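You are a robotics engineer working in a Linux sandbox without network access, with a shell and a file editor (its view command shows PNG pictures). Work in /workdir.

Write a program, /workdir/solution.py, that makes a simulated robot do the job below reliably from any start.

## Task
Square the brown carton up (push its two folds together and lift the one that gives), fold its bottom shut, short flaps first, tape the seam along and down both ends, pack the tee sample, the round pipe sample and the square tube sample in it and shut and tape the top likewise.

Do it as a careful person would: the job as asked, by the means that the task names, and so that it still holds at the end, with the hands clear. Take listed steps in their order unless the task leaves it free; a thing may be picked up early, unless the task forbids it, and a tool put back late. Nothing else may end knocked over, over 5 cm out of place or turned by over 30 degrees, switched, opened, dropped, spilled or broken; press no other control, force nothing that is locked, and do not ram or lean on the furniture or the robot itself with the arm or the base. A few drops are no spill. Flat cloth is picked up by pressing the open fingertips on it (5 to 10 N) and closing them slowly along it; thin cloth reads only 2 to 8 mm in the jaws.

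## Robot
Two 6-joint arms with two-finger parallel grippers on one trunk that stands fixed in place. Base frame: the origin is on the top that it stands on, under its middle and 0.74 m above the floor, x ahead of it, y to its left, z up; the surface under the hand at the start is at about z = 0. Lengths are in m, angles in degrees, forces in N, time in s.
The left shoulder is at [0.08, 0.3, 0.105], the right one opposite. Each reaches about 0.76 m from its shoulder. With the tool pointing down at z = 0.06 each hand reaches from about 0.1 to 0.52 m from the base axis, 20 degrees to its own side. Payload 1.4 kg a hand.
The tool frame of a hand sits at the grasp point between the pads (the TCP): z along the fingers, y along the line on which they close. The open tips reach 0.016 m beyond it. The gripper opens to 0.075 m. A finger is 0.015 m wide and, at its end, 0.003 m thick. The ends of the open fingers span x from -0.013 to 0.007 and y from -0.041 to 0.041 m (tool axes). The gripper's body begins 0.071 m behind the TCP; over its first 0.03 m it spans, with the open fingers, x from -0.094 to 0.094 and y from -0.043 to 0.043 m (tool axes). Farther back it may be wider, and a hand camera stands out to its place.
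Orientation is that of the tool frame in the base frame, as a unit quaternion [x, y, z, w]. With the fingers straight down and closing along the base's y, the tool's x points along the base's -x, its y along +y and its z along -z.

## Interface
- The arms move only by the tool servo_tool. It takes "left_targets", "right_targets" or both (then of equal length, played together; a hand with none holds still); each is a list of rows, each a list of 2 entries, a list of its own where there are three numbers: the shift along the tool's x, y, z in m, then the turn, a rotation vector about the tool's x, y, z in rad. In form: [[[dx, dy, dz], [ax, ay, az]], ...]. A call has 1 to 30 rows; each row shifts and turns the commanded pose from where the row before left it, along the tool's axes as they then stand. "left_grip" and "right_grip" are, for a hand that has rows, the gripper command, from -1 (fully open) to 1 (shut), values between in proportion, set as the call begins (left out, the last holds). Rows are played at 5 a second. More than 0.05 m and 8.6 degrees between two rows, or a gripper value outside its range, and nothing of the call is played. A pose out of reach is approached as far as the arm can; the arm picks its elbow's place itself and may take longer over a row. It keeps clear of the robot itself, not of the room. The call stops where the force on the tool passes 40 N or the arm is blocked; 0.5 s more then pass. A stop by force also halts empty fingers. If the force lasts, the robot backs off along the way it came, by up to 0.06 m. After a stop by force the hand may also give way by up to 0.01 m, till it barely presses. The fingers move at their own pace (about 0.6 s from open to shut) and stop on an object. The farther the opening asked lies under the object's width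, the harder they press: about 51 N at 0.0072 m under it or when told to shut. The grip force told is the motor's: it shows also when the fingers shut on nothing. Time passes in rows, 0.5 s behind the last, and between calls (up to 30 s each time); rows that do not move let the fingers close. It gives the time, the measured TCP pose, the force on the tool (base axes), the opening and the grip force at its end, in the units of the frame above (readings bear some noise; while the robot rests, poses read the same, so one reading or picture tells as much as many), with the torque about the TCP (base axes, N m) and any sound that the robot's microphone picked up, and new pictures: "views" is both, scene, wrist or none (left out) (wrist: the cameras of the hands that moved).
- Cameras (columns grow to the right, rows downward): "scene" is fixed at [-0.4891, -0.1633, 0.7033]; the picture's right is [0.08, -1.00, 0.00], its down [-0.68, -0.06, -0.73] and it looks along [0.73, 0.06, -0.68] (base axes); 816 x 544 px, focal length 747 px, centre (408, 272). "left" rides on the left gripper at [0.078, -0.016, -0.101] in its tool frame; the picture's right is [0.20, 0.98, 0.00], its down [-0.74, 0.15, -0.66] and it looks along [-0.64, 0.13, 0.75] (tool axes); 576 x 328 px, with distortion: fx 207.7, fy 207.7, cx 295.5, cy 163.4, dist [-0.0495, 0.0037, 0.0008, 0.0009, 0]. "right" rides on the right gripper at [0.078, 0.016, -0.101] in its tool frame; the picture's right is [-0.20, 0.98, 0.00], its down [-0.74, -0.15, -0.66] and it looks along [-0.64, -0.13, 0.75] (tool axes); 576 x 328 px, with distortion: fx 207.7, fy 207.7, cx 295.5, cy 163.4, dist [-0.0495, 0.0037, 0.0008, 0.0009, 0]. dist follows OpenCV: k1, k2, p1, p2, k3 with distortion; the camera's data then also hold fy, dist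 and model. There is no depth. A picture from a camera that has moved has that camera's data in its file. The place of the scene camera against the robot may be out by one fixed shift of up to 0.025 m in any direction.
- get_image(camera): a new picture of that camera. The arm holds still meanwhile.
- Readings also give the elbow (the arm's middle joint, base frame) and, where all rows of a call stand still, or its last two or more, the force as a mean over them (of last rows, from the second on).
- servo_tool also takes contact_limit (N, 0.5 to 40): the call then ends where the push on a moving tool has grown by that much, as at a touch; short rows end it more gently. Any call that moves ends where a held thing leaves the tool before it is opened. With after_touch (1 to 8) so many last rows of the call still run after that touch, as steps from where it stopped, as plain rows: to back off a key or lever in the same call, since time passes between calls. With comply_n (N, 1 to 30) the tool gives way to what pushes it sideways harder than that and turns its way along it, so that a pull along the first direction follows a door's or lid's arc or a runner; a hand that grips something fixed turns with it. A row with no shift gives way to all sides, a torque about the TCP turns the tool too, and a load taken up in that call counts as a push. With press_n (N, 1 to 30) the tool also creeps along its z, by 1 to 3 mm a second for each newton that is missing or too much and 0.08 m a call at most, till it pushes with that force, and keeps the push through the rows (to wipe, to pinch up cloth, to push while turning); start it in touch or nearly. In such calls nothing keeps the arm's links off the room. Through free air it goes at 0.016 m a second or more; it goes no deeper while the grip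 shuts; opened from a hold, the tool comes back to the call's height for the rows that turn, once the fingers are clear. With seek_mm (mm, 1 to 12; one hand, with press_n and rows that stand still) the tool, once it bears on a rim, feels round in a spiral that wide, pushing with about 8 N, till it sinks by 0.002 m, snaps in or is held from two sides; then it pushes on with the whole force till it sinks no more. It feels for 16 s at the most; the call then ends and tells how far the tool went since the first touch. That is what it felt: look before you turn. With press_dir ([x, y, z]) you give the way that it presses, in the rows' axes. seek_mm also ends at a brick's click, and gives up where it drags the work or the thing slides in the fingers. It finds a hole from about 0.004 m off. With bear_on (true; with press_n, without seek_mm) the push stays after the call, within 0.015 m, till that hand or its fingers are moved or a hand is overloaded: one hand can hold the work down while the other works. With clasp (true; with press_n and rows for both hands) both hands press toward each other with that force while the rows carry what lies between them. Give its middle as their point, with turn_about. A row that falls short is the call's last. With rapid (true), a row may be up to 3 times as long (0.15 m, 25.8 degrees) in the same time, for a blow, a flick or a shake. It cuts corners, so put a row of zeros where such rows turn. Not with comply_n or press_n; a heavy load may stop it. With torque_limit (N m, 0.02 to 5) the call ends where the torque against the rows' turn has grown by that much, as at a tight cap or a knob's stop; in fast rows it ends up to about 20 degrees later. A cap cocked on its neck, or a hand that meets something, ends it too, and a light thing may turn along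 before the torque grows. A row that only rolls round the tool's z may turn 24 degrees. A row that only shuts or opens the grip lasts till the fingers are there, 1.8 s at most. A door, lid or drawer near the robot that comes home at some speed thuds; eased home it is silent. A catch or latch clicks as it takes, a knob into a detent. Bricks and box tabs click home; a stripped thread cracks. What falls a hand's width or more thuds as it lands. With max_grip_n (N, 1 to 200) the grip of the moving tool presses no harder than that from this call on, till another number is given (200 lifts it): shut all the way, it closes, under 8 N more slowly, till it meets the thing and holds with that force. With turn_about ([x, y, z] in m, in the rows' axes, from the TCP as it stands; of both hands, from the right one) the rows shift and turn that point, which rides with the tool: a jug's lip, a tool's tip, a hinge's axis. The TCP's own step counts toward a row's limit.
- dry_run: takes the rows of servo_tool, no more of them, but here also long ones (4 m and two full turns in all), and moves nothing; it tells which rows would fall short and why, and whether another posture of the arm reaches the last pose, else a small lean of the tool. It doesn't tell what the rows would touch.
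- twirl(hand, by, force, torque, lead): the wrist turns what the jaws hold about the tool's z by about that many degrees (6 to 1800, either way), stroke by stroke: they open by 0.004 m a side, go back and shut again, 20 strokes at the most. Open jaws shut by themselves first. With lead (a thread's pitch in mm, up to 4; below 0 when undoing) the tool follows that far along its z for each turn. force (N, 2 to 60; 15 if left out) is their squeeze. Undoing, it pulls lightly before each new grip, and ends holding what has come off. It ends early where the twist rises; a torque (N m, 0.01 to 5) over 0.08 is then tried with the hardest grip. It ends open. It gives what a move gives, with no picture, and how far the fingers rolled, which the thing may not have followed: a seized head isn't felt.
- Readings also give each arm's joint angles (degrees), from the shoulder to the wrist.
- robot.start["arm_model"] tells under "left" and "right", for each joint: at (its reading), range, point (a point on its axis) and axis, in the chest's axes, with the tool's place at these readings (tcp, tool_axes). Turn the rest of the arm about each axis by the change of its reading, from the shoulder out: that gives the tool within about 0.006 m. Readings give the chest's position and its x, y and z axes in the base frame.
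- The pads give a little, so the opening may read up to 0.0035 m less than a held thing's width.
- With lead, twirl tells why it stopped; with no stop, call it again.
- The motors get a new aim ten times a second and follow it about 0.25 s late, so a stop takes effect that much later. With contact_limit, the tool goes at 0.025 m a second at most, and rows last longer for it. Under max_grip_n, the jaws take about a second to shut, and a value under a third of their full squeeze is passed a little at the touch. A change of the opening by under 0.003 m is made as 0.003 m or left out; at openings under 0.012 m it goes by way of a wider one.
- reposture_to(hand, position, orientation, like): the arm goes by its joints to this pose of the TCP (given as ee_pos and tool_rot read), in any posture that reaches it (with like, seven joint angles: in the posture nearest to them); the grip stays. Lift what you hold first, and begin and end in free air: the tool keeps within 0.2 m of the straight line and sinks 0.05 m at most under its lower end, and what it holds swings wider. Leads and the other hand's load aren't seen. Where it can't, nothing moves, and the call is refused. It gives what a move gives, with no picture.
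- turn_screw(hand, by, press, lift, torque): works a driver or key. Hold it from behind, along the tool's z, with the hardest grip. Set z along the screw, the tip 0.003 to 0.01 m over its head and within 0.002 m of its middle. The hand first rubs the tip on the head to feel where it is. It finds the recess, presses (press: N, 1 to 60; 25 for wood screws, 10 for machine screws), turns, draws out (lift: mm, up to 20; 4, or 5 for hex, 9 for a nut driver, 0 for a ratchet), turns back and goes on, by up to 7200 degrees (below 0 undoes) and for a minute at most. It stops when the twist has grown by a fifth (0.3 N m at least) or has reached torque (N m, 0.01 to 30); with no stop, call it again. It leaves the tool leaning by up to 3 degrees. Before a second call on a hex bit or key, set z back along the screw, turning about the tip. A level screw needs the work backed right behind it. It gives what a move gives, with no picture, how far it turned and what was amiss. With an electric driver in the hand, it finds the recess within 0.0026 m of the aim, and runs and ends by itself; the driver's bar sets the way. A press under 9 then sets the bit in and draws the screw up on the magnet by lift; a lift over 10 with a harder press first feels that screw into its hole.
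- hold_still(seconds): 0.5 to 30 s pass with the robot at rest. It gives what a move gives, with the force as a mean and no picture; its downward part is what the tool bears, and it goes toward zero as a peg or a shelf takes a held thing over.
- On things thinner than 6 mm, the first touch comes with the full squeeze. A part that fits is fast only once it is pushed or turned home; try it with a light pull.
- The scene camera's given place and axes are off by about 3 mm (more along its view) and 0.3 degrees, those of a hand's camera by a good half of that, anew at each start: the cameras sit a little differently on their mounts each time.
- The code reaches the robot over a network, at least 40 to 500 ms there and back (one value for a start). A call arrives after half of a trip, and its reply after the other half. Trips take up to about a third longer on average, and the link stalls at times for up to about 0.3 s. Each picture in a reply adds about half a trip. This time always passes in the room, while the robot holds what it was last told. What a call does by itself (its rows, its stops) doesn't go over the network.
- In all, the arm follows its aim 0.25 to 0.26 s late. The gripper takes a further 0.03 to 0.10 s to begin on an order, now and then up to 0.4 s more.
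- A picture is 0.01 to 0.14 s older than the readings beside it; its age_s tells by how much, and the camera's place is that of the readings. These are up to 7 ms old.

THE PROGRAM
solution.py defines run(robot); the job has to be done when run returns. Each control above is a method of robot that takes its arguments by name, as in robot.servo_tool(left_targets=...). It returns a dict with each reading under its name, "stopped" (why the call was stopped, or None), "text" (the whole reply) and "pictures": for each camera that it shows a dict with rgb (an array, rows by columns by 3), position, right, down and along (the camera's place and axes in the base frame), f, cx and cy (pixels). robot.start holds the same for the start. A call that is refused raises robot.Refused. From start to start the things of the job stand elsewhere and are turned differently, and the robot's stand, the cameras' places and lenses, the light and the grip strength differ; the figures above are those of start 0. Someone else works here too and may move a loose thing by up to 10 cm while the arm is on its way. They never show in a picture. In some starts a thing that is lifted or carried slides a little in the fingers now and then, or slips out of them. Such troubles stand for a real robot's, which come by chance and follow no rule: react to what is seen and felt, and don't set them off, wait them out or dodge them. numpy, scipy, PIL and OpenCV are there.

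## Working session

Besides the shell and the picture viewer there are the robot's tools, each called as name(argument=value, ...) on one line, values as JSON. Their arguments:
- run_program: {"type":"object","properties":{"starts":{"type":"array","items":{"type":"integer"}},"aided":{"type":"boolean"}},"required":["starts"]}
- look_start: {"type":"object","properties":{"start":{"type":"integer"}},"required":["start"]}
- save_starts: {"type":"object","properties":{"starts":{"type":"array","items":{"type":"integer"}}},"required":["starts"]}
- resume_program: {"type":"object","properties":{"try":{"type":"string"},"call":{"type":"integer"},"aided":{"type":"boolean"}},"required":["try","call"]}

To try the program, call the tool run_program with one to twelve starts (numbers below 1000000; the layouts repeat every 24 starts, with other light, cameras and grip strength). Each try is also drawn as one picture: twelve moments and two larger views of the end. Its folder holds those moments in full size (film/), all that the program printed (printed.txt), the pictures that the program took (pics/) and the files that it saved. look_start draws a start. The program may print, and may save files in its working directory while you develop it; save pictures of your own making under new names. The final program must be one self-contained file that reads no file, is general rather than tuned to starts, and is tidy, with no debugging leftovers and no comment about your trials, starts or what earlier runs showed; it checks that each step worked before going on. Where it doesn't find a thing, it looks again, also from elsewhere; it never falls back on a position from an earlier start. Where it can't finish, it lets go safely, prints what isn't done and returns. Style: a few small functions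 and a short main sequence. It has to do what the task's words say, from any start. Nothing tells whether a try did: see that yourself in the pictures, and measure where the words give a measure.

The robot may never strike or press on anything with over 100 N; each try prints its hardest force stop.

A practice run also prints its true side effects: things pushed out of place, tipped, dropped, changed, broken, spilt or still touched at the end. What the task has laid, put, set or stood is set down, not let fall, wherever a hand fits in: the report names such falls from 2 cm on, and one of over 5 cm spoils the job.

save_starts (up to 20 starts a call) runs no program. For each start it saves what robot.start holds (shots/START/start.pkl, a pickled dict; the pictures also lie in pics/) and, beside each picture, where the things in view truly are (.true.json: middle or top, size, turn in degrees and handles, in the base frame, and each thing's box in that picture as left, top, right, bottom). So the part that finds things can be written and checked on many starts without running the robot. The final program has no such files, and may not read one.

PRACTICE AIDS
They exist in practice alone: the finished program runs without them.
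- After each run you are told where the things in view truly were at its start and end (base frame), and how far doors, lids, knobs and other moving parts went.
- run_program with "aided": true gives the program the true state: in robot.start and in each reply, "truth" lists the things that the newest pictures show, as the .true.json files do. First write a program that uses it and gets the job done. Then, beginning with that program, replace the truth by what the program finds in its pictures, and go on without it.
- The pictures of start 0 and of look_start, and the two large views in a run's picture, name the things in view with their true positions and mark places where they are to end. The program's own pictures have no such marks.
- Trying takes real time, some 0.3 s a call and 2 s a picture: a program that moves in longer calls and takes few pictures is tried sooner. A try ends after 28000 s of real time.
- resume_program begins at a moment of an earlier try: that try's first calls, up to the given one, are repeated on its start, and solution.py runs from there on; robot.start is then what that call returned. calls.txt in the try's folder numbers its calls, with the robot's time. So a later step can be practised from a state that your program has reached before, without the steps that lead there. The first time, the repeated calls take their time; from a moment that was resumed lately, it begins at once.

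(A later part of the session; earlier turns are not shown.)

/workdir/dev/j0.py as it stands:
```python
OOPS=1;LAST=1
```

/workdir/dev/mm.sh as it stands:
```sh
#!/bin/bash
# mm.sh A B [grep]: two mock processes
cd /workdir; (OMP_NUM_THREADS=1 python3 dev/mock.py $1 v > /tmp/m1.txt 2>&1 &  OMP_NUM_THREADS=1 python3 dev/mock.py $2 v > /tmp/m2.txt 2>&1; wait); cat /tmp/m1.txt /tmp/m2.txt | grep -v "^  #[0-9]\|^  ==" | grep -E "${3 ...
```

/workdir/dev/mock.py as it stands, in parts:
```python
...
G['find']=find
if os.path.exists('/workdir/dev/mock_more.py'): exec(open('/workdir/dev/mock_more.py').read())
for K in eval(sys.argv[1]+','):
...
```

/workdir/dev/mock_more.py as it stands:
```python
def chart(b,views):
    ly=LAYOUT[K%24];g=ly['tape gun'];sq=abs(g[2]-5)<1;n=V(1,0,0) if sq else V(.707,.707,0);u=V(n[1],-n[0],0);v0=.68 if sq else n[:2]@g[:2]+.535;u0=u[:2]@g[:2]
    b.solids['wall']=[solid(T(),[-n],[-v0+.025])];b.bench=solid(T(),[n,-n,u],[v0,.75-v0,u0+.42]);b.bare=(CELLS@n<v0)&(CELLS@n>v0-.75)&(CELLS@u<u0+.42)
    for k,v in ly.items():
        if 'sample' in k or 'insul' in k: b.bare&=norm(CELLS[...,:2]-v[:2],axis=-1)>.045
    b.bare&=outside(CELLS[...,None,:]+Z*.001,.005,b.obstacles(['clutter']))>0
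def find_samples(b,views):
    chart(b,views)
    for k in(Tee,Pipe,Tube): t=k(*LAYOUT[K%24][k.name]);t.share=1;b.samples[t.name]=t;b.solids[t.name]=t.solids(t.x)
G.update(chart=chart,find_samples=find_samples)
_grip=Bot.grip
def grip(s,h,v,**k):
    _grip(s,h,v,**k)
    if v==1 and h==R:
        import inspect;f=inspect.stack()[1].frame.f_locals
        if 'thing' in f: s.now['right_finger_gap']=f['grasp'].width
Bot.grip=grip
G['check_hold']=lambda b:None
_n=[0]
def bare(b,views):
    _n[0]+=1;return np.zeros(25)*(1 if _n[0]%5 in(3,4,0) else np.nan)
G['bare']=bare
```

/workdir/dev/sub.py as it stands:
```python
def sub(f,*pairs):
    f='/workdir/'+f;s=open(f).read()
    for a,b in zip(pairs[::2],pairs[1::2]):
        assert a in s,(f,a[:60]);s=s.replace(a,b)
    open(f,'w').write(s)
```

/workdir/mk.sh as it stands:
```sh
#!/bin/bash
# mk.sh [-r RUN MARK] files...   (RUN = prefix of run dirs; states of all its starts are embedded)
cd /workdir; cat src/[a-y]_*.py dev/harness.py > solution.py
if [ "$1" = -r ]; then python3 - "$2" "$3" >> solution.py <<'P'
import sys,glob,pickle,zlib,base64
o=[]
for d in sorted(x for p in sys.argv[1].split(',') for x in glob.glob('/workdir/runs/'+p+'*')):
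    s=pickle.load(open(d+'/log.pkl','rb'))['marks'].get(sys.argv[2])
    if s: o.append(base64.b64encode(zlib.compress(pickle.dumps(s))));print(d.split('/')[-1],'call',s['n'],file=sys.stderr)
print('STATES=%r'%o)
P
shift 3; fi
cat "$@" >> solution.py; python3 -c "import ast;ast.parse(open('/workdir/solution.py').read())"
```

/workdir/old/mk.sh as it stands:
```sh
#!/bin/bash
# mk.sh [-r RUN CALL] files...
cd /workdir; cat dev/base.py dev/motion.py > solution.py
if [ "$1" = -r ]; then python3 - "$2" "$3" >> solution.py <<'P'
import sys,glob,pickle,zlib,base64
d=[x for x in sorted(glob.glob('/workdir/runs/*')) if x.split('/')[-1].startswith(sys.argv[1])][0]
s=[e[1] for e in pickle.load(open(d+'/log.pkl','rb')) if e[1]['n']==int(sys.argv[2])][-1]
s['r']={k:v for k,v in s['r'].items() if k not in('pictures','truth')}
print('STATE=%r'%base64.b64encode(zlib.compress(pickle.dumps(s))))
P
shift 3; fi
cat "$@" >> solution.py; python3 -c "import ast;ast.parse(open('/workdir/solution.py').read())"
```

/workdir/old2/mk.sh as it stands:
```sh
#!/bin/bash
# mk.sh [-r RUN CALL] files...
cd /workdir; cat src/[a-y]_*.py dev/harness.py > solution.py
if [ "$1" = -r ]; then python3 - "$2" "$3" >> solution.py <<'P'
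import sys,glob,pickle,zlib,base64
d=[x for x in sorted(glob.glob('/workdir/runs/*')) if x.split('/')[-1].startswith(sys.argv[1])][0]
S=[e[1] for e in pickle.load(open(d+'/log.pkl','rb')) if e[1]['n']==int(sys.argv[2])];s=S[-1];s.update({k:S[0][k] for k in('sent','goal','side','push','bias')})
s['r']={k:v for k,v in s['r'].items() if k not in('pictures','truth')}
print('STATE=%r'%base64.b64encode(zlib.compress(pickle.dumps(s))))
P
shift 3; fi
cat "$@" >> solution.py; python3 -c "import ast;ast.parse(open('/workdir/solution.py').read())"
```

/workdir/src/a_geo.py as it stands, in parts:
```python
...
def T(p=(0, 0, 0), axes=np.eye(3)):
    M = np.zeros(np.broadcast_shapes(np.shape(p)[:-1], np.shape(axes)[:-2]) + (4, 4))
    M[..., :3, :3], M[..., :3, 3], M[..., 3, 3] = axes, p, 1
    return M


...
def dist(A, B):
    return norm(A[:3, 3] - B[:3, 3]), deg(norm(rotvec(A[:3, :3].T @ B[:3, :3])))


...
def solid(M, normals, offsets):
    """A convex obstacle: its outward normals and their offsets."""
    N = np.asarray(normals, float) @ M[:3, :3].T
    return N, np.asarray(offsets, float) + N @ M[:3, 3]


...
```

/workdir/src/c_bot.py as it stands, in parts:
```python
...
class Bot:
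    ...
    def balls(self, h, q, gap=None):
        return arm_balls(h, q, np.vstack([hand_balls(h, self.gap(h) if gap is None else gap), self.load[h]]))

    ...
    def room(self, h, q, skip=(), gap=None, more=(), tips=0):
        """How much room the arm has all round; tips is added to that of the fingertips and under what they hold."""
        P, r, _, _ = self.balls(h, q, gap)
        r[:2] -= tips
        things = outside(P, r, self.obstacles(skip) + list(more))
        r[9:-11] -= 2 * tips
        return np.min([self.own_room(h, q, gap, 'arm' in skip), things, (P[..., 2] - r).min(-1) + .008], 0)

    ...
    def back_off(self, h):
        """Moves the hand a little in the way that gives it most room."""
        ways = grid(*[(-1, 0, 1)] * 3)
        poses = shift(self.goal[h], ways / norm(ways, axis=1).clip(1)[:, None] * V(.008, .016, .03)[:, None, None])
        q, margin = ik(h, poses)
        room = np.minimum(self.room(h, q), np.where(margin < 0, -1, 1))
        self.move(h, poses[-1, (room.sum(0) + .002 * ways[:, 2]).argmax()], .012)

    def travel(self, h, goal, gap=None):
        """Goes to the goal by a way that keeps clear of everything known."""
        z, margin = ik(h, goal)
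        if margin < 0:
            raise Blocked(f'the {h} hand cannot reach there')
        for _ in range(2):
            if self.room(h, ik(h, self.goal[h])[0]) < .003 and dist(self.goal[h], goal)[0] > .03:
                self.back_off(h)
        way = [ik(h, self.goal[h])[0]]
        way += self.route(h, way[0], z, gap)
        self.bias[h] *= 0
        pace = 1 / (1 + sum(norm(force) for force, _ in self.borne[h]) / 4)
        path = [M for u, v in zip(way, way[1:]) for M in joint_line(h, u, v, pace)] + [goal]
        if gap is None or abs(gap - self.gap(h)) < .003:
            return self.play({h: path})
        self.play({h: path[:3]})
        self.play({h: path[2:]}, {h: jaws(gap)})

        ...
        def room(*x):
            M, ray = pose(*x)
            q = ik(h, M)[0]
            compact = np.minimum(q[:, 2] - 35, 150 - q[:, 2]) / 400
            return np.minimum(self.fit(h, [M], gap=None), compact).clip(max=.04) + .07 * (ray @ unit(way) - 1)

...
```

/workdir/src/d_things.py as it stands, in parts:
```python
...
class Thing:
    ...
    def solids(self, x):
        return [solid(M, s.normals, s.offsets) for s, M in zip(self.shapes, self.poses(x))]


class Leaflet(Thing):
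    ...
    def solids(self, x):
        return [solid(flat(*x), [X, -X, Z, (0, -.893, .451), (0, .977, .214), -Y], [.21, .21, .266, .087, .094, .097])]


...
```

```bash
cd /workdir; cat src/h_flaps.py src/i_tape.py
```

```text
# ---------------------------------------------------------------- folding the flaps

RIGHT, FAR, LEFT, NEAR = range(4)


def spot(c, i, angle, reach=.057, along=0):
    """A frame on the outside of upper flap i (or of its wall): x out of the card, z away from the hinge."""
    return c.poses(c.x)[i] @ T(V(WALL / 2, 0, HINGE[i]), ry(-angle)) @ T((WALL / 2, along, reach))


def poke(c, F, off, angles, at=END):
    """The tool pose that has this point of the fingers over the spot F."""
    return T(xf(F, X * off), c.pose[:3, :3] @ pointing(*angles)) @ T(-at)


def finger_way(b, h, i, end, along, usual, span, gap=0, other=None):
    """Gives the pose of a finger on flap i for any angle, such that the hand clears the flaps on either side."""
    c, start = b.carton, b.carton.x[4 + i]
    beside = [part for k, part in enumerate(c.solids(c.x)) if (k - i) % 2 and k % 4 != LEFT]

    def pose(angle, off, x):
        return poke(c, spot(c, i, angle, .057 + 2 * off * (gap > 0), along), off, x, END + Y * gap / 2)

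    def room(*x):
        poses = [pose(start, .02, x)] + [pose(a, 0, x) for a in np.linspace(start, end, 4)]
        gaps = [b.apart(h, ik(h, M)[0], [other], 0) + .015 for M in poses[2:] if other is not None]
        return np.min(gaps + [b.fit(h, poses, ('carton', 'arm'), gap, beside),
                              skim(h, poses[0][..., :3, :3], spot(c, i, end)[:3, 0]) / 800 + .02], 0)

    best = choose(room, usual, span, .015)
    print('#way', h, I(best), round(float(room(*best)), 3))
    return lambda angle, off=0: pose(angle, off, best)


STANCE = {LEFT: ((0, 12, 0), (2, 25, 2), .06), RIGHT: ((135, 25, 0), (45, 40, 150), 0),
          NEAR: ((90, 42, 0), (45, 40, 150), 0)}      # of a hand that backs up a wall: angles, their span, opening


def backstop(b, h, i, along, others):
    """Gives the pose of the fingertips by wall i, clear of the other hand at these poses."""
    c, (usual, span, gap) = b.carton, STANCE[i]
    F = spot(c, i, 0, -.016, along)

    def room(*x):
        poses = [poke(c, F, off, x) for off in (0, .02)]
        return np.min([b.fit(h, poses, ('carton', 'arm'), gap, force=-7 * F[:3, 0]),
                       b.apart(h, ik(h, poses[0])[0], others, 0), skim(h, poses[0][..., :3, :3], F[:3, 0]) / 800], 0)

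    best = choose(room, usual, span, .015)
    print('#stop', h, I(best), round(float(room(*best)), 3))
    return lambda off: poke(c, F, off, best)


def sprung(angle):
    """Where a flap comes to rest that has been held at this angle."""
    return .78 * angle - 25


def bend(b, h, i, way, end, force, answer, firm, gap=0):
    """Folds flap i under a finger and holds it till the crease has set. The other hand meets the force with answer."""
    c, other, start = b.carton, OTHER[h], b.carton.x[4 + i]
    b.move(h, way(start, .004), .008)
    b.settle(h)
    angles = np.linspace(start, end, int((end - start) / 14) + 2)
    for a, z in zip(angles, angles[1:]):
        F = -spot(c, i, min(z, 120))[:3, 0] * force * min(1, .45 + (z - start) / 55)
        b.push = {h: [(F, END + Y * gap / 2)], other: [(answer(F), END)]}
        b.follow({h: [way(k) for k in np.linspace(a, z, 4)[1:]], **({other: [b.goal[other]]} if firm else {})}, .006, 2)
    for _ in range(2):
        b.hold(28)
    b.say('held', h, other)
    b.relax(*((L, R) if firm else (h,)))
    free = sprung(end) - 10
    b.play({h: [way(a) for a in np.arange(end, free, -4)] + [way(free, .015)], other: [b.goal[other]]})


def check_flap(b, i, end):
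    """Looks whether flap i has stayed folded. Where a long one has not, the short ones have been in its way."""
    angles = (sprung(end), 25, 3) if i in (FAR, NEAR) else (sprung(end), 3)
    b.carton = see(b, *[b.carton.but(upper=np.where(np.arange(4) == i, a, b.carton.x[4:])) for a in angles])
    if i in (FAR, NEAR) and b.carton.x[4 + i] < 30:
        b.carton.x[[4 + LEFT, 4 + RIGHT]] = 75


def fold_against(b, h, i, wall, end, force, along, usual, span, gap=0):
    """Folds flap i with one hand while a fingertip of the other backs the carton up at this wall."""
    other, start = OTHER[h], b.carton.x[4 + i]

    def plan():
        way = finger_way(b, h, i, end, along, usual, span, gap)
        stop = backstop(b, other, wall, -along, [way(a) for a in np.linspace(start, end, 4)])
        ways[:] = way, stop
        return {other: stop(.02), h: way(start, .02)}

    ways = []
    approach(b, b.carton, plan, {h: gap, other: STANCE[wall][2]})
    bring(b, plan())
    b.settle(L, R)
    (way, stop), out = ways, spot(b.carton, wall, 0)[:3, 0]
    b.move(other, stop(.001), .008)
    bend(b, h, i, way, end, force, lambda F: -out * .8 * max(0, F @ out), True, gap)
    b.move(other, stop(.02), .01)
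    check_flap(b, i, end)


def on_top(c, x, y, z, head=0, pitch=48):
    """Fingers on the shut flaps."""
    return tip(c.pose, V(x, y, c.height + HINGE[FAR] + WALL / 2 + .003 + z), head, pitch, 0)


def fold_held(b, i, end, force, hold, usual, span):
    """The right hand folds flap i while the left one holds the carton down at this point of its top."""
    def plan():
        ways[:] = [finger_way(b, R, i, end, .012 * (i == NEAR), usual, span, other=on_top(b.carton, *hold, 0))]
        return {L: on_top(b.carton, *hold, .065), R: ways[0](b.carton.x[4 + i], .02)}

    ways = []
    approach(b, b.carton, plan, {L: 0, R: 0})
    bring(b, plan())
    b.settle(L, R)
    c = b.carton
    b.move(R, ways[0](c.x[4 + i]), .008)
    for z, push in ((.035, 0), (.02, 4), (.008, 8), (0, 13), (0, 17)):
        b.push[L] = [(-Z * push, END)]
        b.move(L, on_top(c, *hold, z), .005)
    b.say('down', L)
    bend(b, R, i, ways[0], end, force, lambda F: F * (-.6, -.6, 0) - 17 * Z, False)
    b.relax(L)
    b.move(L, on_top(c, *hold, .065), .006)
    check_flap(b, i, end)


def shut(b):
    """Folds the upper flaps in. The short ones go first, and well past flat, since they spring back."""
    for _ in range(14):
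        flaps = b.carton.x[4:]
        if flaps[RIGHT] > 35:
            slide(b, FOLDING, (.025, 7))
        if flaps[RIGHT] < 35:
            fold_against(b, R, RIGHT, LEFT, 120, 7, 0, (20, 70, 0), (50, 15, 180))
        elif flaps[LEFT] < 35:
            fold_against(b, L, LEFT, RIGHT, 110, 6.5, 0, (0, 62, 0), (20, 15, 20))
        elif flaps[LEFT] < 85:
            fold_against(b, R, LEFT, LEFT, 152, 7, 0, (107, 76, 90), (60, 25, 180))
        elif flaps[RIGHT] < 85:
            fold_held(b, RIGHT, 155, 7, (-.098, 0), (20, 70, 0), (50, 15, 180))
        elif flaps[FAR] < 38:
            fold_against(b, L, FAR, NEAR, 92, 10, .03, (0, 40, 0), (10, 22, 10), .04)
        elif flaps[NEAR] < 38:
            fold_held(b, NEAR, 92, 10, (-.04, .033), (75, 38, 0), (40, 30, 150))
        else:
            return
    raise Trouble('the flaps do not stay folded')


# ---------------------------------------------------------------- taping

ROLLER = T((.141, -.05, .029), rz(-5))      # on the gun
RIM = LONG + WALL + .0125                   # where the roller runs on an end wall


def seam(c):
    """The frame of the seam: x runs from the right end, where the tape starts, to the left one."""
    return c.pose @ T(Z * (c.height + HINGE[FAR] + WALL / 2), rz(180))


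def gun_at(Q, x, z, slope):
    """The gun with its roller at x and z of the seam Q, and its handle leading and rising by slope."""
    return Q @ T((x, 0, z), ry(-slope) @ frame(Y, -X)) @ inv(ROLLER)


def check_hold(b):
    """Looks how the gun sits in the fingers."""
    load, b.load[R] = b.load[R], NOTHING
    views, b.load[R] = b.look(), load
    held = Held(b.pose(R), *b.held)
    share, x, _, _ = locate(b, held, views, held.x, .02)
    print('#hold', round(share, 2), I(x * V(1000, 1000, 1000, 1, 1, 1)))
    if share < .3 or b.gap(R) < .015:
        raise Trouble('the tape gun has slipped')
    b.held = b.gun, held.slipped(x)


def hold_seam(b):
    """The open left hand presses both long flaps flat, and leans against the gun that is to come."""
    c = b.carton
    b.move(L, on_top(c, -.04, 0, .045, 0, 42), .01)
    for z, force, gap in ((.025, 4, .06), (.01, 10, .049), (0, 15, .042), (0, 19, .042)):
        b.push[L] = [(-Z * force, END)]
        b.play({L: line(b.goal[L], on_top(c, -.04, 0, z, 0, 45), .004)}, {L: jaws(gap)})
    b.say('hold', L)
    b.carton = see(b, c.but(upper=np.full(4, 90)))
    b.press(L, c.pose[:3, :3] @ V(3, 0, -19))


def hold_aside(b):
    """The left hand makes way for the gun, and holds the carton down by its far edge."""
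    c = b.carton
    b.relax(L)
    b.move(L, on_top(c, -.04, 0, .03, 0, 45), .01)
    angles = choose(lambda *x: b.fit(L, [on_top(c, -.035, .06, z, *x) for z in (0, .03)], ('carton', 'arm')),
                    (-48, 40), (12, 10), .004)
    print('#aside', I(angles))
    b.move(L, on_top(c, -.035, .06, .03, *angles), grip=1)
    b.settle(L)
    b.move(L, on_top(c, -.035, .06, 0, *angles), .008)
    for share in (.5, 1):
        b.press(L, c.pose[:3, :3] @ V(-2.5, 0, -16) * share)
    b.say('side', L)


def stroke(b):
    """Rolls the tape up the right end, along the seam and down the left end, and tilts the gun to cut it."""
    def roll(x, z, slope, ahead=0, down=0):
        b.push[R] = [(Q[:3, 0] * ahead - Z * down, roller)]
        b.play({R: line(b.goal[R], gun_at(Q @ T(steer), x, z, slope) @ inv(hold), .006, 3)})
        b.gunsay(Q, (x, z, slope, ahead, down), roller)
        x, y, z = xf(inv(Q) @ b.pose(R), roller)
        if abs(y) > .025 or (abs(x) < .1 and z < -.012):
            raise Trouble('the tape gun is off its way')
        steer[1] = np.clip(steer[1] - .6 * y, -.015, .015)
        return x, z

    Q, hold, steer = seam(b.carton), b.held[1], np.zeros(3)
    roller = xf(hold, ROLLER[:3, 3])
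    for ahead in (0, 2.5, 5, 5):
        roll(-RIM, -.06, 93, ahead)
    for z in (-.045, -.028):
        wall = roll(-RIM, z, 92, 5, -2)[0]
    for up in np.arange(-.016, .03, .004):
        x, z = roll(wall, up, 90, 4.5, -2)
        if x > wall + .012 and z > -.005:
            break
    z = roll(-.085, z, 80, 0, 9)[1]
    x, z = roll(-.06, z, 72, 0, 10)
    hold_aside(b)
    b.mark('aside')
    aim = -.06
    while x < .085 and aim < .13:
        aim += np.clip((.095 - x) / 2, .008, .028)
        x, z = roll(aim, z, 66 - 120 * aim, 0, 10)
    for aim in np.arange(aim, .17, .005):
        if roll(aim, z, 54, 0, 5.5)[1] < z - .003:
            break
    z -= .0125
    roll(RIM + .004, z - .012, 42)
    for depth, ahead in ((.012, -2), (.014, -4.5), (.035, -4.5), (.06, -4.5)):
        roll(RIM, z - depth, 38, ahead, 1)
    for slope in (46, 54, 60, 66, 72):
        roll(RIM, z - .06, slope, -4.5)
        if 'snap' in b.now['text']:
            break
    roll(RIM + .025, z - .06, slope)
    roll(RIM + .025, .045, 66)
    b.relax(L, R)
    b.move(L, backed(b.goal[L], .022), .012)


def bare(b, views):
    """Where the tape belongs, from end to end: 1 where the views show none, 0 where they do, else not a number."""
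    Q, leg = seam(b.carton), np.linspace(-.04, -.008, 4)
    P = np.vstack([V(-.114, 0, leg), V(np.linspace(-.1, .1, 17), 0, 0), V(.114, 0, leg[::-1])])
    normals = np.where(P[:, 2:] < 0, X * np.sign(P[:, :1]), Z) @ Q[:3, :3].T
    across = xf(Q, P + V(-.05, -.01, .01, .05)[:, None, None] * Y)
    votes = []
    for view in views:
        view.screens = []
        r, _, blue = np.log(cv2.GaussianBlur(view.rgb, (0, 0), 1) + 6).transpose(2, 0, 1)
        tint, rays = view.at(r - blue, view.pixels(across)), view.pose[:3, 3] - across[1]
        clear = ~view.hidden(across) & (tint > .27) & ((rays * normals).sum(1) > .25 * norm(rays, axis=1))
        strip, card = (np.where(clear[k], tint[k], np.nan) for k in ([1, 2], [0, 3]))
        votes.append(np.fmax(*strip) - np.fmin(*card) - abs(np.nan_to_num(card[0] - card[1])))
    print('#tint', I(np.nan_to_num(np.fmax.reduce(votes), nan=-9.9) * 10))
    return np.heaviside(.14 - np.fmax.reduce(votes), 0)


def taped(b):
    """Whether the tape runs along the seam and down both ends."""
    b.carton = see(b, *[b.carton.but(upper=(94, a, 94, a)) for a in (90, 53)])
    Q, views = seam(b.carton), b.look()
    for h, x, way in ((L, .114, -X - Z * .7), (R, -.114, X - Z * .7), (L, .04, -Z), (R, -.04, -Z)):
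        if np.isnan(bare(b, views)[slice(12, None) if h == L else slice(13)]).any():
            with suppress(Blocked):
                b.peer(h, xf(Q, (x, 0, -.02)), Q[:3, :3] @ way, .22)
                views += b.look(h, 'scene')
    parts = np.split(bare(b, views), (4, 10, 15, 21))
    return b.carton.x[4 + NEAR] > 80 and all((part == 0).sum() >= max(1, (part == 1).sum()) for part in parts)


def tape(b):
    """Tapes the seam on top. After the second one the gun goes back where it was found."""
    slide(b, TAPING)
    pick(b, b.gun)
    rest = b.gun.home if b.carton.height == UPRIGHT else b.gun.x
    approach(b, b.carton, lambda: {R: gun_at(seam(b.carton), -.16, -.06, 93) @ inv(b.held[1]),
                                   L: on_top(b.carton, -.045, 0, .07, 0, 36)}, {L: .071})
    b.settle(L, R)
    check_hold(b)
    b.gunsay(seam(b.carton), (0,) * 5, xf(b.held[1], ROLLER[:3, 3]))
    b.move(R, gun_at(seam(b.carton), -.16, -.06, 93) @ inv(b.held[1]))
    hold_seam(b)
    b.settle(R)
    b.mark('held')
    stroke(b)
    withdraw(b, L)
    put(b, free_spot(b, rest, (.02, .02, 12))[0])
    b.mark('put')
    if not taped(b):
        raise Trouble('the tape does not cover the seam')
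```

```bash
cd /workdir; cat dev/sub.py; python3 - <<'P'
exec(open('dev/sub.py').read())
sub('src/c_bot.py',"""        room = np.minimum(self.room(h, q), np.where(margin < 0, -1, 1))
""","""        room = np.minimum(self.room(h, q), np.where(margin < min(3, margin[0, 13] - .5), -1, 1))
""","""[0]) < .003 and dist(self.goal[h], goal)[0] > .03:""","""[0]) < 0 and dist(self.goal[h], goal)[0] > .03:""")
sub('dev/mock_more.py',"b.solids['wall']=[solid(T(),[-n],[-v0+.025])];","P,r,_,_=b.balls(L,b.first);b.solids['wall']=[solid(T(),[-n],[-max(v0-.025,(P@n+r).max()+.002)])];")
P
./mk.sh dev/j0.py; time dev/mm.sh 23,22 9,12 | cut -c1-1500; ls runs | tail -12
```

```text
def sub(f,*pairs):
    f='/workdir/'+f;s=open(f).read()
    for a,b in zip(pairs[::2],pairs[1::2]):
        assert a in s,(f,a[:60]);s=s.replace(a,b)
    open(f,'w').write(s)

START 23 21s: #leaflet left (447,21,-42,191,28) 0.005;    dry ; ! room #17 left -0.009; ! room #19 left -0.009; ! room #21 left -0.046; ! room #23 left -0.009; #grasp gun (0,0,80,0) 0.012; #rake tee (-12,28,10,174) 0.015; #spot gun (396,-553,37) 0.012;
START 22 9s: #leaflet right (440,84,-119,61,28) -0.077; TROUBLE #12 the right hand cannot reach there ['make_room:2075', 'move_leaflet:1940', 'approach:1194', 'bring:1166']; #leaflet right (440,84,-119,61,28) -0.077; TROUBLE #17 the right hand cannot reach there ['make_room:2075', 'move_leaflet:1940', 'approach:1194', 'bring:1166']; ENOUGH;
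START 9 20s: #leaflet left (424,105,-44,193,16) 0.003;    dry ; #grasp gun (0,0,80,0) 0.012; #spot gun (392,-557,40) 0.012; #grasp pipe (0,20,44,1) 0.011; #spot pipe (283,-499,-105) 0.012;
START 12 27s: #leaflet left (441,109,-48,162,18) 0.02; #grasp gun (0,0,85,4) 0.006; #rake tube (0,18,10,139) 0.036; #rake tee (0,18,10,170) 0.043; #rake pipe (-27,20,12,178) 0.015; #spot gun (408,-560,34) 0.012; #grasp pipe (0,84,132,-3) 0.01; #spot pipe (283,-499,129) 0.012;
077_start12
078_start12
079_start12
080_start12
081_start12
082_start12
083_start12
084_start12
085_start0
085_start1
085_start10
085_start12
real	0m47.598s
user	1m11.083s
sys	0m5.370s
```

```bash
cd /workdir; echo 'OOPS=2;LAST=99' > dev/j0.py; ./mk.sh dev/j0.py; time dev/mm.sh 4 13 "TROUBLE|Error|Trace|!|ENOUGH|START|packed|Not done" | cut -c1-2500
```

```text
START 4 163s: ! room #16 left -0.007; ! room #18 left -0.007; ! room #21 left -0.007; ! guard #57 left -0.03; ! guard #222 right -0.015; ! guard #236 right -0.013; ! guard #238 left -0.015; ! guard #344 right -0.025; ! guard #346 right -0.04; ! guard #348 right -0.041; ! guard #350 right -0.036; ! guard #352 right -0.03; ! guard #354 right -0.024; ! guard #356 right -0.019; ! guard #358 right -0.014; ! guard #390 right -0.019; ! guard #392 right -0.026; ! guard #394 right -0.032; ! guard #396 right -0.035; ! guard #398 right -0.032; ! guard #400 right -0.018; ! guard #743 right -0.021; ! guard #745 right -0.037; ! guard #747 right -0.038; ! guard #749 right -0.035; ! guard #751 right -0.029; ! guard #753 right -0.024; ! guard #755 right -0.019; ! guard #757 right -0.013; ! guard #789 right -0.016; ! guard #791 right -0.024; ! guard #793 right -0.033; ! guard #795 right -0.037; ! guard #797 right -0.033; ! guard #799 right -0.018; ! room #833 left -0.006;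 ! room #835 left -0.006; ! room #837 left -0.032; ! room #839 left -0.006; The carton is packed and taped.;
START 13 172s: ! guard #41 left -0.053; ! room #106 left -0.005; ! guard #206 right -0.015; ! guard #220 right -0.013; ! guard #222 left -0.015; ! guard #329 right -0.025; ! guard #331 right -0.04; ! guard #333 right -0.041; ! guard #335 right -0.036; ! guard #337 right -0.03; ! guard #339 right -0.024; ! guard #341 right -0.019; ! guard #343 right -0.014; ! guard #375 right -0.019; ! guard #377 right -0.026; ! guard #379 right -0.032; ! guard #381 right -0.035; ! guard #383 right -0.032; ! guard #385 right -0.018; ! guard #742 right -0.035; ! guard #744 right -0.049; ! guard #746 right -0.049; ! guard #748 right -0.042; ! guard #750 right -0.035; ! guard #752 right -0.029; ! guard #754 right -0.023; ! guard #756 right -0.017; ! guard #758 right -0.013; ! guard #787 right -0.019; ! guard #789 right -0.028; ! guard #791 right -0.039; ! guard #793 right -0.045; ! guard #795 right -0.036; ! guard #797 right -0.018; ! guard #799 left -0.015; The carton is packed and taped.;
real	2m53.073s
user	5m3.673s
sys	0m23.827s
```

run_program(starts=[0,1,2,3,4,5,6,9,11,13,19,23], aided=true)

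```text
start 0: the program ran to its end; ended at 317 s after 160 calls; force stops 0; side effects: lab tape gun is still touched; picture: runs/086_start0/film.png
truly, at the start (base frame, m): brown carton middle [0.103, -0.145, 0.002], turned -45.0 degrees; tee sample middle [0.693, -0.204, 0.018], turned -148.0 degrees; brown carton inside top [0.071, -0.176, 0.079], turned -45.0 degrees; round pipe sample middle [0.582, -0.17, 0.019], turned -133.0 degrees; square tube sample middle [0.753, -0.38, 0.015], turned 40.0 degrees; red tape gun middle [0.401, -0.41, 0.029], turned 50.0 degrees; brown carton back top flap middle [0.271, -0.188, 0.011], turned to 0.0 degrees (shut 90.0, open 0.0); brown carton back wall middle [0.209, -0.251, 0.011], turned to 178.0 degrees (shut 90.0, open 0.0); brown carton back bottom flap middle [0.146, -0.314, 0.011], turned to 0.0 degrees (shut 90.0, open 0.0); leaflet middle [0.404, 0.04, 0.133], turned -44.0 degrees; brown carton front top flap middle [0.165, -0.082, 0.002], turned to 0.0 degrees (shut 90.0, open 0.0); insulating tape middle [0.697, -0.477, 0.01], turned -51.0 degrees; brown carton left top flap middle [0.138, -0.06, 0.008], turned to 0.0 degrees (shut 90.0, open 0.0); brown carton left wall middle [0.078, -0.12, 0.008], turned to 2.0 degrees (shut 90.0, open 0.0); brown carton front bottom flap middle [0.04, -0.208, 0.002], turned to 0.0 degrees (shut 90.0, open 0.0); brown carton left bottom flap middle [0.018, -0.18, 0.008], turned to 0.0 degrees (shut 90.0, open 0.0)
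truly, at the end (base frame, m): brown carton middle [0.103, -0.145, 0.002], turned -45.0 degrees; tee sample middle [0.693, -0.204, 0.018], turned -148.0 degrees; brown carton inside top [0.071, -0.176, 0.079], turned -45.0 degrees; round pipe sample middle [0.582, -0.17, 0.019], turned -133.0 degrees; square tube sample middle [0.753, -0.38, 0.015], turned 40.0 degrees; red tape gun middle [0.792, -0.415, 0.158], turned -35.0 degrees; insulating tape middle [0.697, -0.477, 0.01], turned -51.0 degrees; brown carton left top flap middle [0.138, -0.06, 0.008], turned to 0.0 degrees (shut 90.0, open 0.0); brown carton front top flap middle [0.165, -0.082, 0.002], turned to 0.0 degrees (shut 90.0, open 0.0); leaflet middle [0.404, 0.04, 0.133], turned -44.0 degrees; brown carton left wall middle [0.078, -0.12, 0.008], turned to 2.0 degrees (shut 90.0, open 0.0); brown carton left bottom flap middle [0.018, -0.18, 0.008], turned to 0.0 degrees (shut 90.0, open 0.0); brown carton back top flap middle [0.271, -0.188, 0.011], turned to 0.0 degrees (shut 90.0, open 0.0); brown carton front bottom flap middle [0.04, -0.208, 0.002], turned to 0.0 degrees (shut 90.0, open 0.0)
truly, parts that move: brown carton back top flap turns from 90 (shut) to 0 (open) degrees: 0 at the start, 0 to 0 on the way, 0 at the end; brown carton back wall turns from 90 (shut) to 0 (open) degrees: 178 at the start, 178 to 178 on the way, 178 at the end; brown carton back bottom flap turns from 90 (shut) to 0 (open) degrees: 0 at the start, 0 to 0 on the way, 0 at the end; brown carton front top flap turns from 90 (shut) to 0 (open) degrees: 0 at the start, 0 to 0 on the way, 0 at the end; brown carton left top flap turns from 90 (shut) to 0 (open) degrees: 0 at the start, 0 to 0 on the way, 0 at the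 end; brown carton left wall turns from 90 (shut) to 0 (open) degrees: 2 at the start, 2 to 2 on the way, 2 at the end; brown carton front bottom flap turns from 90 (shut) to 0 (open) degrees: 0 at the start, 0 to 0 on the way, 0 at the end; brown carton left bottom flap turns from 90 (shut) to 0 (open) degrees: 0 at the start, 0 to 0 on the way, 0 at the end

start 1: the program ran to its end; ended at 124 s after 54 calls; force stops 0; side effects: none; picture: runs/086_start1/film.png
truly, at the start (base frame, m): brown carton middle [0.096, -0.172, 0.002], turned -45.0 degrees; tee sample middle [0.486, -0.305, 0.018], turned 126.0 degrees; brown carton inside top [0.064, -0.203, 0.079], turned -45.0 degrees; round pipe sample middle [0.355, -0.142, 0.019], turned 141.0 degrees; square tube sample middle [0.765, -0.46, 0.015], turned -106.0 degrees; brown carton right bottom flap middle [0.165, -0.363, 0.004], turned to -0.0 degrees (shut 90.0, open 0.0); brown carton back bottom flap middle [0.137, -0.341, 0.011], turned to 0.0 degrees (shut 90.0, open 0.0); red tape gun middle [0.471, -0.551, 0.029], turned 50.0 degrees; brown carton right wall middle [0.225, -0.304, 0.004], turned to 2.0 degrees (shut 90.0, open 0.0); leaflet middle [0.499, -0.042, 0.133], turned -54.0 degrees; brown carton back wall middle [0.201, -0.278, 0.011], turned to 178.0 degrees (shut 90.0, open 0.0); brown carton left top flap middle [0.132, -0.087, 0.008], turned to 0.0 degrees (shut 90.0, open 0.0); brown carton front top flap middle [0.159, -0.109, 0.002], turned to 0.0 degrees (shut 90.0, open 0.0); brown carton right top flap middle [0.286, -0.244, 0.004], turned to -0.0 degrees (shut 90.0, open 0.0); brown carton back top flap middle [0.264, -0.216, 0.011], turned to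 0.0 degrees (shut 90.0, open 0.0); brown carton front bottom flap middle [0.032, -0.234, 0.002], turned to 0.0 degrees (shut 90.0, open 0.0)
truly, at the end (base frame, m): brown carton middle [0.096, -0.172, 0.002], turned -45.0 degrees; tee sample middle [0.486, -0.305, 0.018], turned 126.0 degrees; brown carton inside top [0.064, -0.203, 0.079], turned -45.0 degrees; round pipe sample middle [0.306, -0.07, 0.019], turned 140.0 degrees; square tube sample middle [0.765, -0.46, 0.015], turned -106.0 degrees; brown carton back bottom flap middle [0.137, -0.341, 0.011], turned to 0.0 degrees (shut 90.0, open 0.0); brown carton left top flap middle [0.132, -0.087, 0.008], turned to 0.0 degrees (shut 90.0, open 0.0); brown carton back wall middle [0.201, -0.278, 0.011], turned to 178.0 degrees (shut 90.0, open 0.0); brown carton front top flap middle [0.159, -0.109, 0.002], turned to 0.0 degrees (shut 90.0, open 0.0); brown carton left wall middle [0.071, -0.146, 0.008], turned to 2.0 degrees (shut 90.0, open 0.0); red tape gun middle [0.471, -0.551, 0.029], turned 50.0 degrees; brown carton back top flap middle [0.264, -0.216, 0.011], turned to 0.0 degrees (shut 90.0, open 0.0); brown carton left bottom flap middle [0.01, -0.206, 0.008], turned to 0.0 degrees (shut 90.0, open 0.0)
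truly, parts that move: brown carton right bottom flap turns from 90 (shut) to 0 (open) degrees: -0 at the start, -0 to -0 on the way, -0 at the end; brown carton back bottom flap turns from 90 (shut) to 0 (open) degrees: 0 at the start, 0 to 0 on the way, 0 at the end; brown carton right wall turns from 90 (shut) to 0 (open) degrees: 2 at the start, 2 to 2 on the way, 2 at the end; brown carton back wall turns from 90 (shut) to 0 (open) degrees: 178 at the start, 178 to 178 on the way, 178 at the end; brown carton left top flap turns from 90 (shut) to 0 (open) degrees: 0 at the start, 0 to 0 on the way, 0 at the end; brown carton front top flap turns from 90 (shut) to 0 (open) degrees: 0 at the start, 0 to 0 on the way, 0 at the end; brown carton right top flap turns from 90 (shut) to 0 (open) degrees: -0 at the start, -0 to -0 on the way, -0 at the end; brown carton back top flap turns from 90 (shut) to 0 (open) degrees: 0 at the start, 0 to 0 on the way, 0 at the end

start 2: the program ran to its end; ended at 332 s after 198 calls; force stops 0; side effects: none; picture: runs/086_start2/film.png
truly, at the start (base frame, m): brown carton middle [0.127, -0.162, 0.002], turned -49.0 degrees; tee sample middle [0.682, -0.295, 0.018], turned 40.0 degrees; brown carton inside top [0.093, -0.192, 0.079], turned -49.0 degrees; round pipe sample middle [0.562, -0.283, 0.019], turned -63.0 degrees; square tube sample middle [0.789, -0.232, 0.015], turned 58.0 degrees; red tape gun middle [0.436, -0.445, 0.029], turned 50.0 degrees; brown carton back top flap middle [0.292, -0.217, 0.011], turned to 0.0 degrees (shut 90.0, open 0.0); leaflet middle [0.356, 0.05, 0.133], turned -33.0 degrees; brown carton back wall middle [0.225, -0.276, 0.011], turned to 178.0 degrees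 (shut 90.0, open 0.0); brown carton back bottom flap middle [0.158, -0.334, 0.011], turned to 0.0 degrees (shut 90.0, open 0.0); brown carton front top flap middle [0.194, -0.104, 0.002], turned to 0.0 degrees (shut 90.0, open 0.0); brown carton left top flap middle [0.168, -0.08, 0.008], turned to 0.0 degrees (shut 90.0, open 0.0); brown carton left wall middle [0.104, -0.136, 0.008], turned to 2.0 degrees (shut 90.0, open 0.0); brown carton front bottom flap middle [0.06, -0.221, 0.002], turned to 0.0 degrees (shut 90.0, open 0.0); brown carton left bottom flap middle [0.04, -0.192, 0.008], turned to 0.0 degrees (shut 90.0, open 0.0); insulating tape middle [0.732, -0.513, 0.01], turned -51.0 degrees
truly, at the end (base frame, m): brown carton middle [0.248, -0.18, 0.002], turned -55.0 degrees; tee sample middle [0.682, -0.295, 0.018], turned 40.0 degrees; brown carton inside top [0.211, -0.205, 0.079], turned -55.0 degrees; round pipe sample middle [0.562, -0.283, 0.019], turned -63.0 degrees; square tube sample middle [0.742, -0.172, 0.015], turned -4.0 degrees; brown carton left wall middle [0.228, -0.151, 0.008], turned to 2.0 degrees (shut 90.0, open 0.0); brown carton right wall middle [0.355, -0.331, 0.004], turned to 2.0 degrees (shut 90.0, open 0.0); brown carton left top flap middle [0.297, -0.102, 0.008], turned to 0.0 degrees (shut 90.0, open 0.0); brown carton left bottom flap middle [0.158, -0.2, 0.008], turned to 0.0 degrees (shut 90.0, open 0.0); red tape gun middle [0.388, -0.556, 0.029], turned 31.0 degrees; brown carton right bottom flap middle [0.285, -0.38, 0.004], turned to -0.0 degrees (shut 90.0, open 0.0); brown carton back wall middle [0.334, -0.302, 0.011], turned to 178.0 degrees (shut 90.0, open 0.0); brown carton right top flap middle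 [0.424, -0.282, 0.004], turned to -0.0 degrees (shut 90.0, open 0.0); brown carton front top flap middle [0.32, -0.128, 0.002], turned to 0.1 degrees (shut 90.0, open 0.0); brown carton front bottom flap middle [0.175, -0.231, 0.002], turned to 0.0 degrees (shut 90.0, open 0.0); brown carton back bottom flap middle [0.262, -0.353, 0.011], turned to 0.0 degrees (shut 90.0, open 0.0)
truly, parts that move: brown carton back top flap turns from 90 (shut) to 0 (open) degrees: 0 at the start, 0 to 0 on the way, 0 at the end; brown carton back wall turns from 90 (shut) to 0 (open) degrees: 178 at the start, 178 to 178 on the way, 178 at the end; brown carton back bottom flap turns from 90 (shut) to 0 (open) degrees: 0 at the start, 0 to 0 on the way, 0 at the end; brown carton front top flap turns from 90 (shut) to 0 (open) degrees: 0 at the start, 0 to 0.1 on the way, 0.1 at the end; brown carton left top flap turns from 90 (shut) to 0 (open) degrees: 0 at the start, 0 to 0 on the way, 0 at the end; brown carton left wall turns from 90 (shut) to 0 (open) degrees: 2 at the start, 2 to 2 on the way, 2 at the end; brown carton front bottom flap turns from 90 (shut) to 0 (open) degrees: 0 at the start, 0 to 0 on the way, 0 at the end; brown carton left bottom flap turns from 90 (shut) to 0 (open) degrees: 0 at the start, 0 to 0 on the way, 0 at the end

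start 3: the program ran to its end; ended at 1726 s after 941 calls; force stops 0; side effects: none; picture: runs/086_start3/film.png
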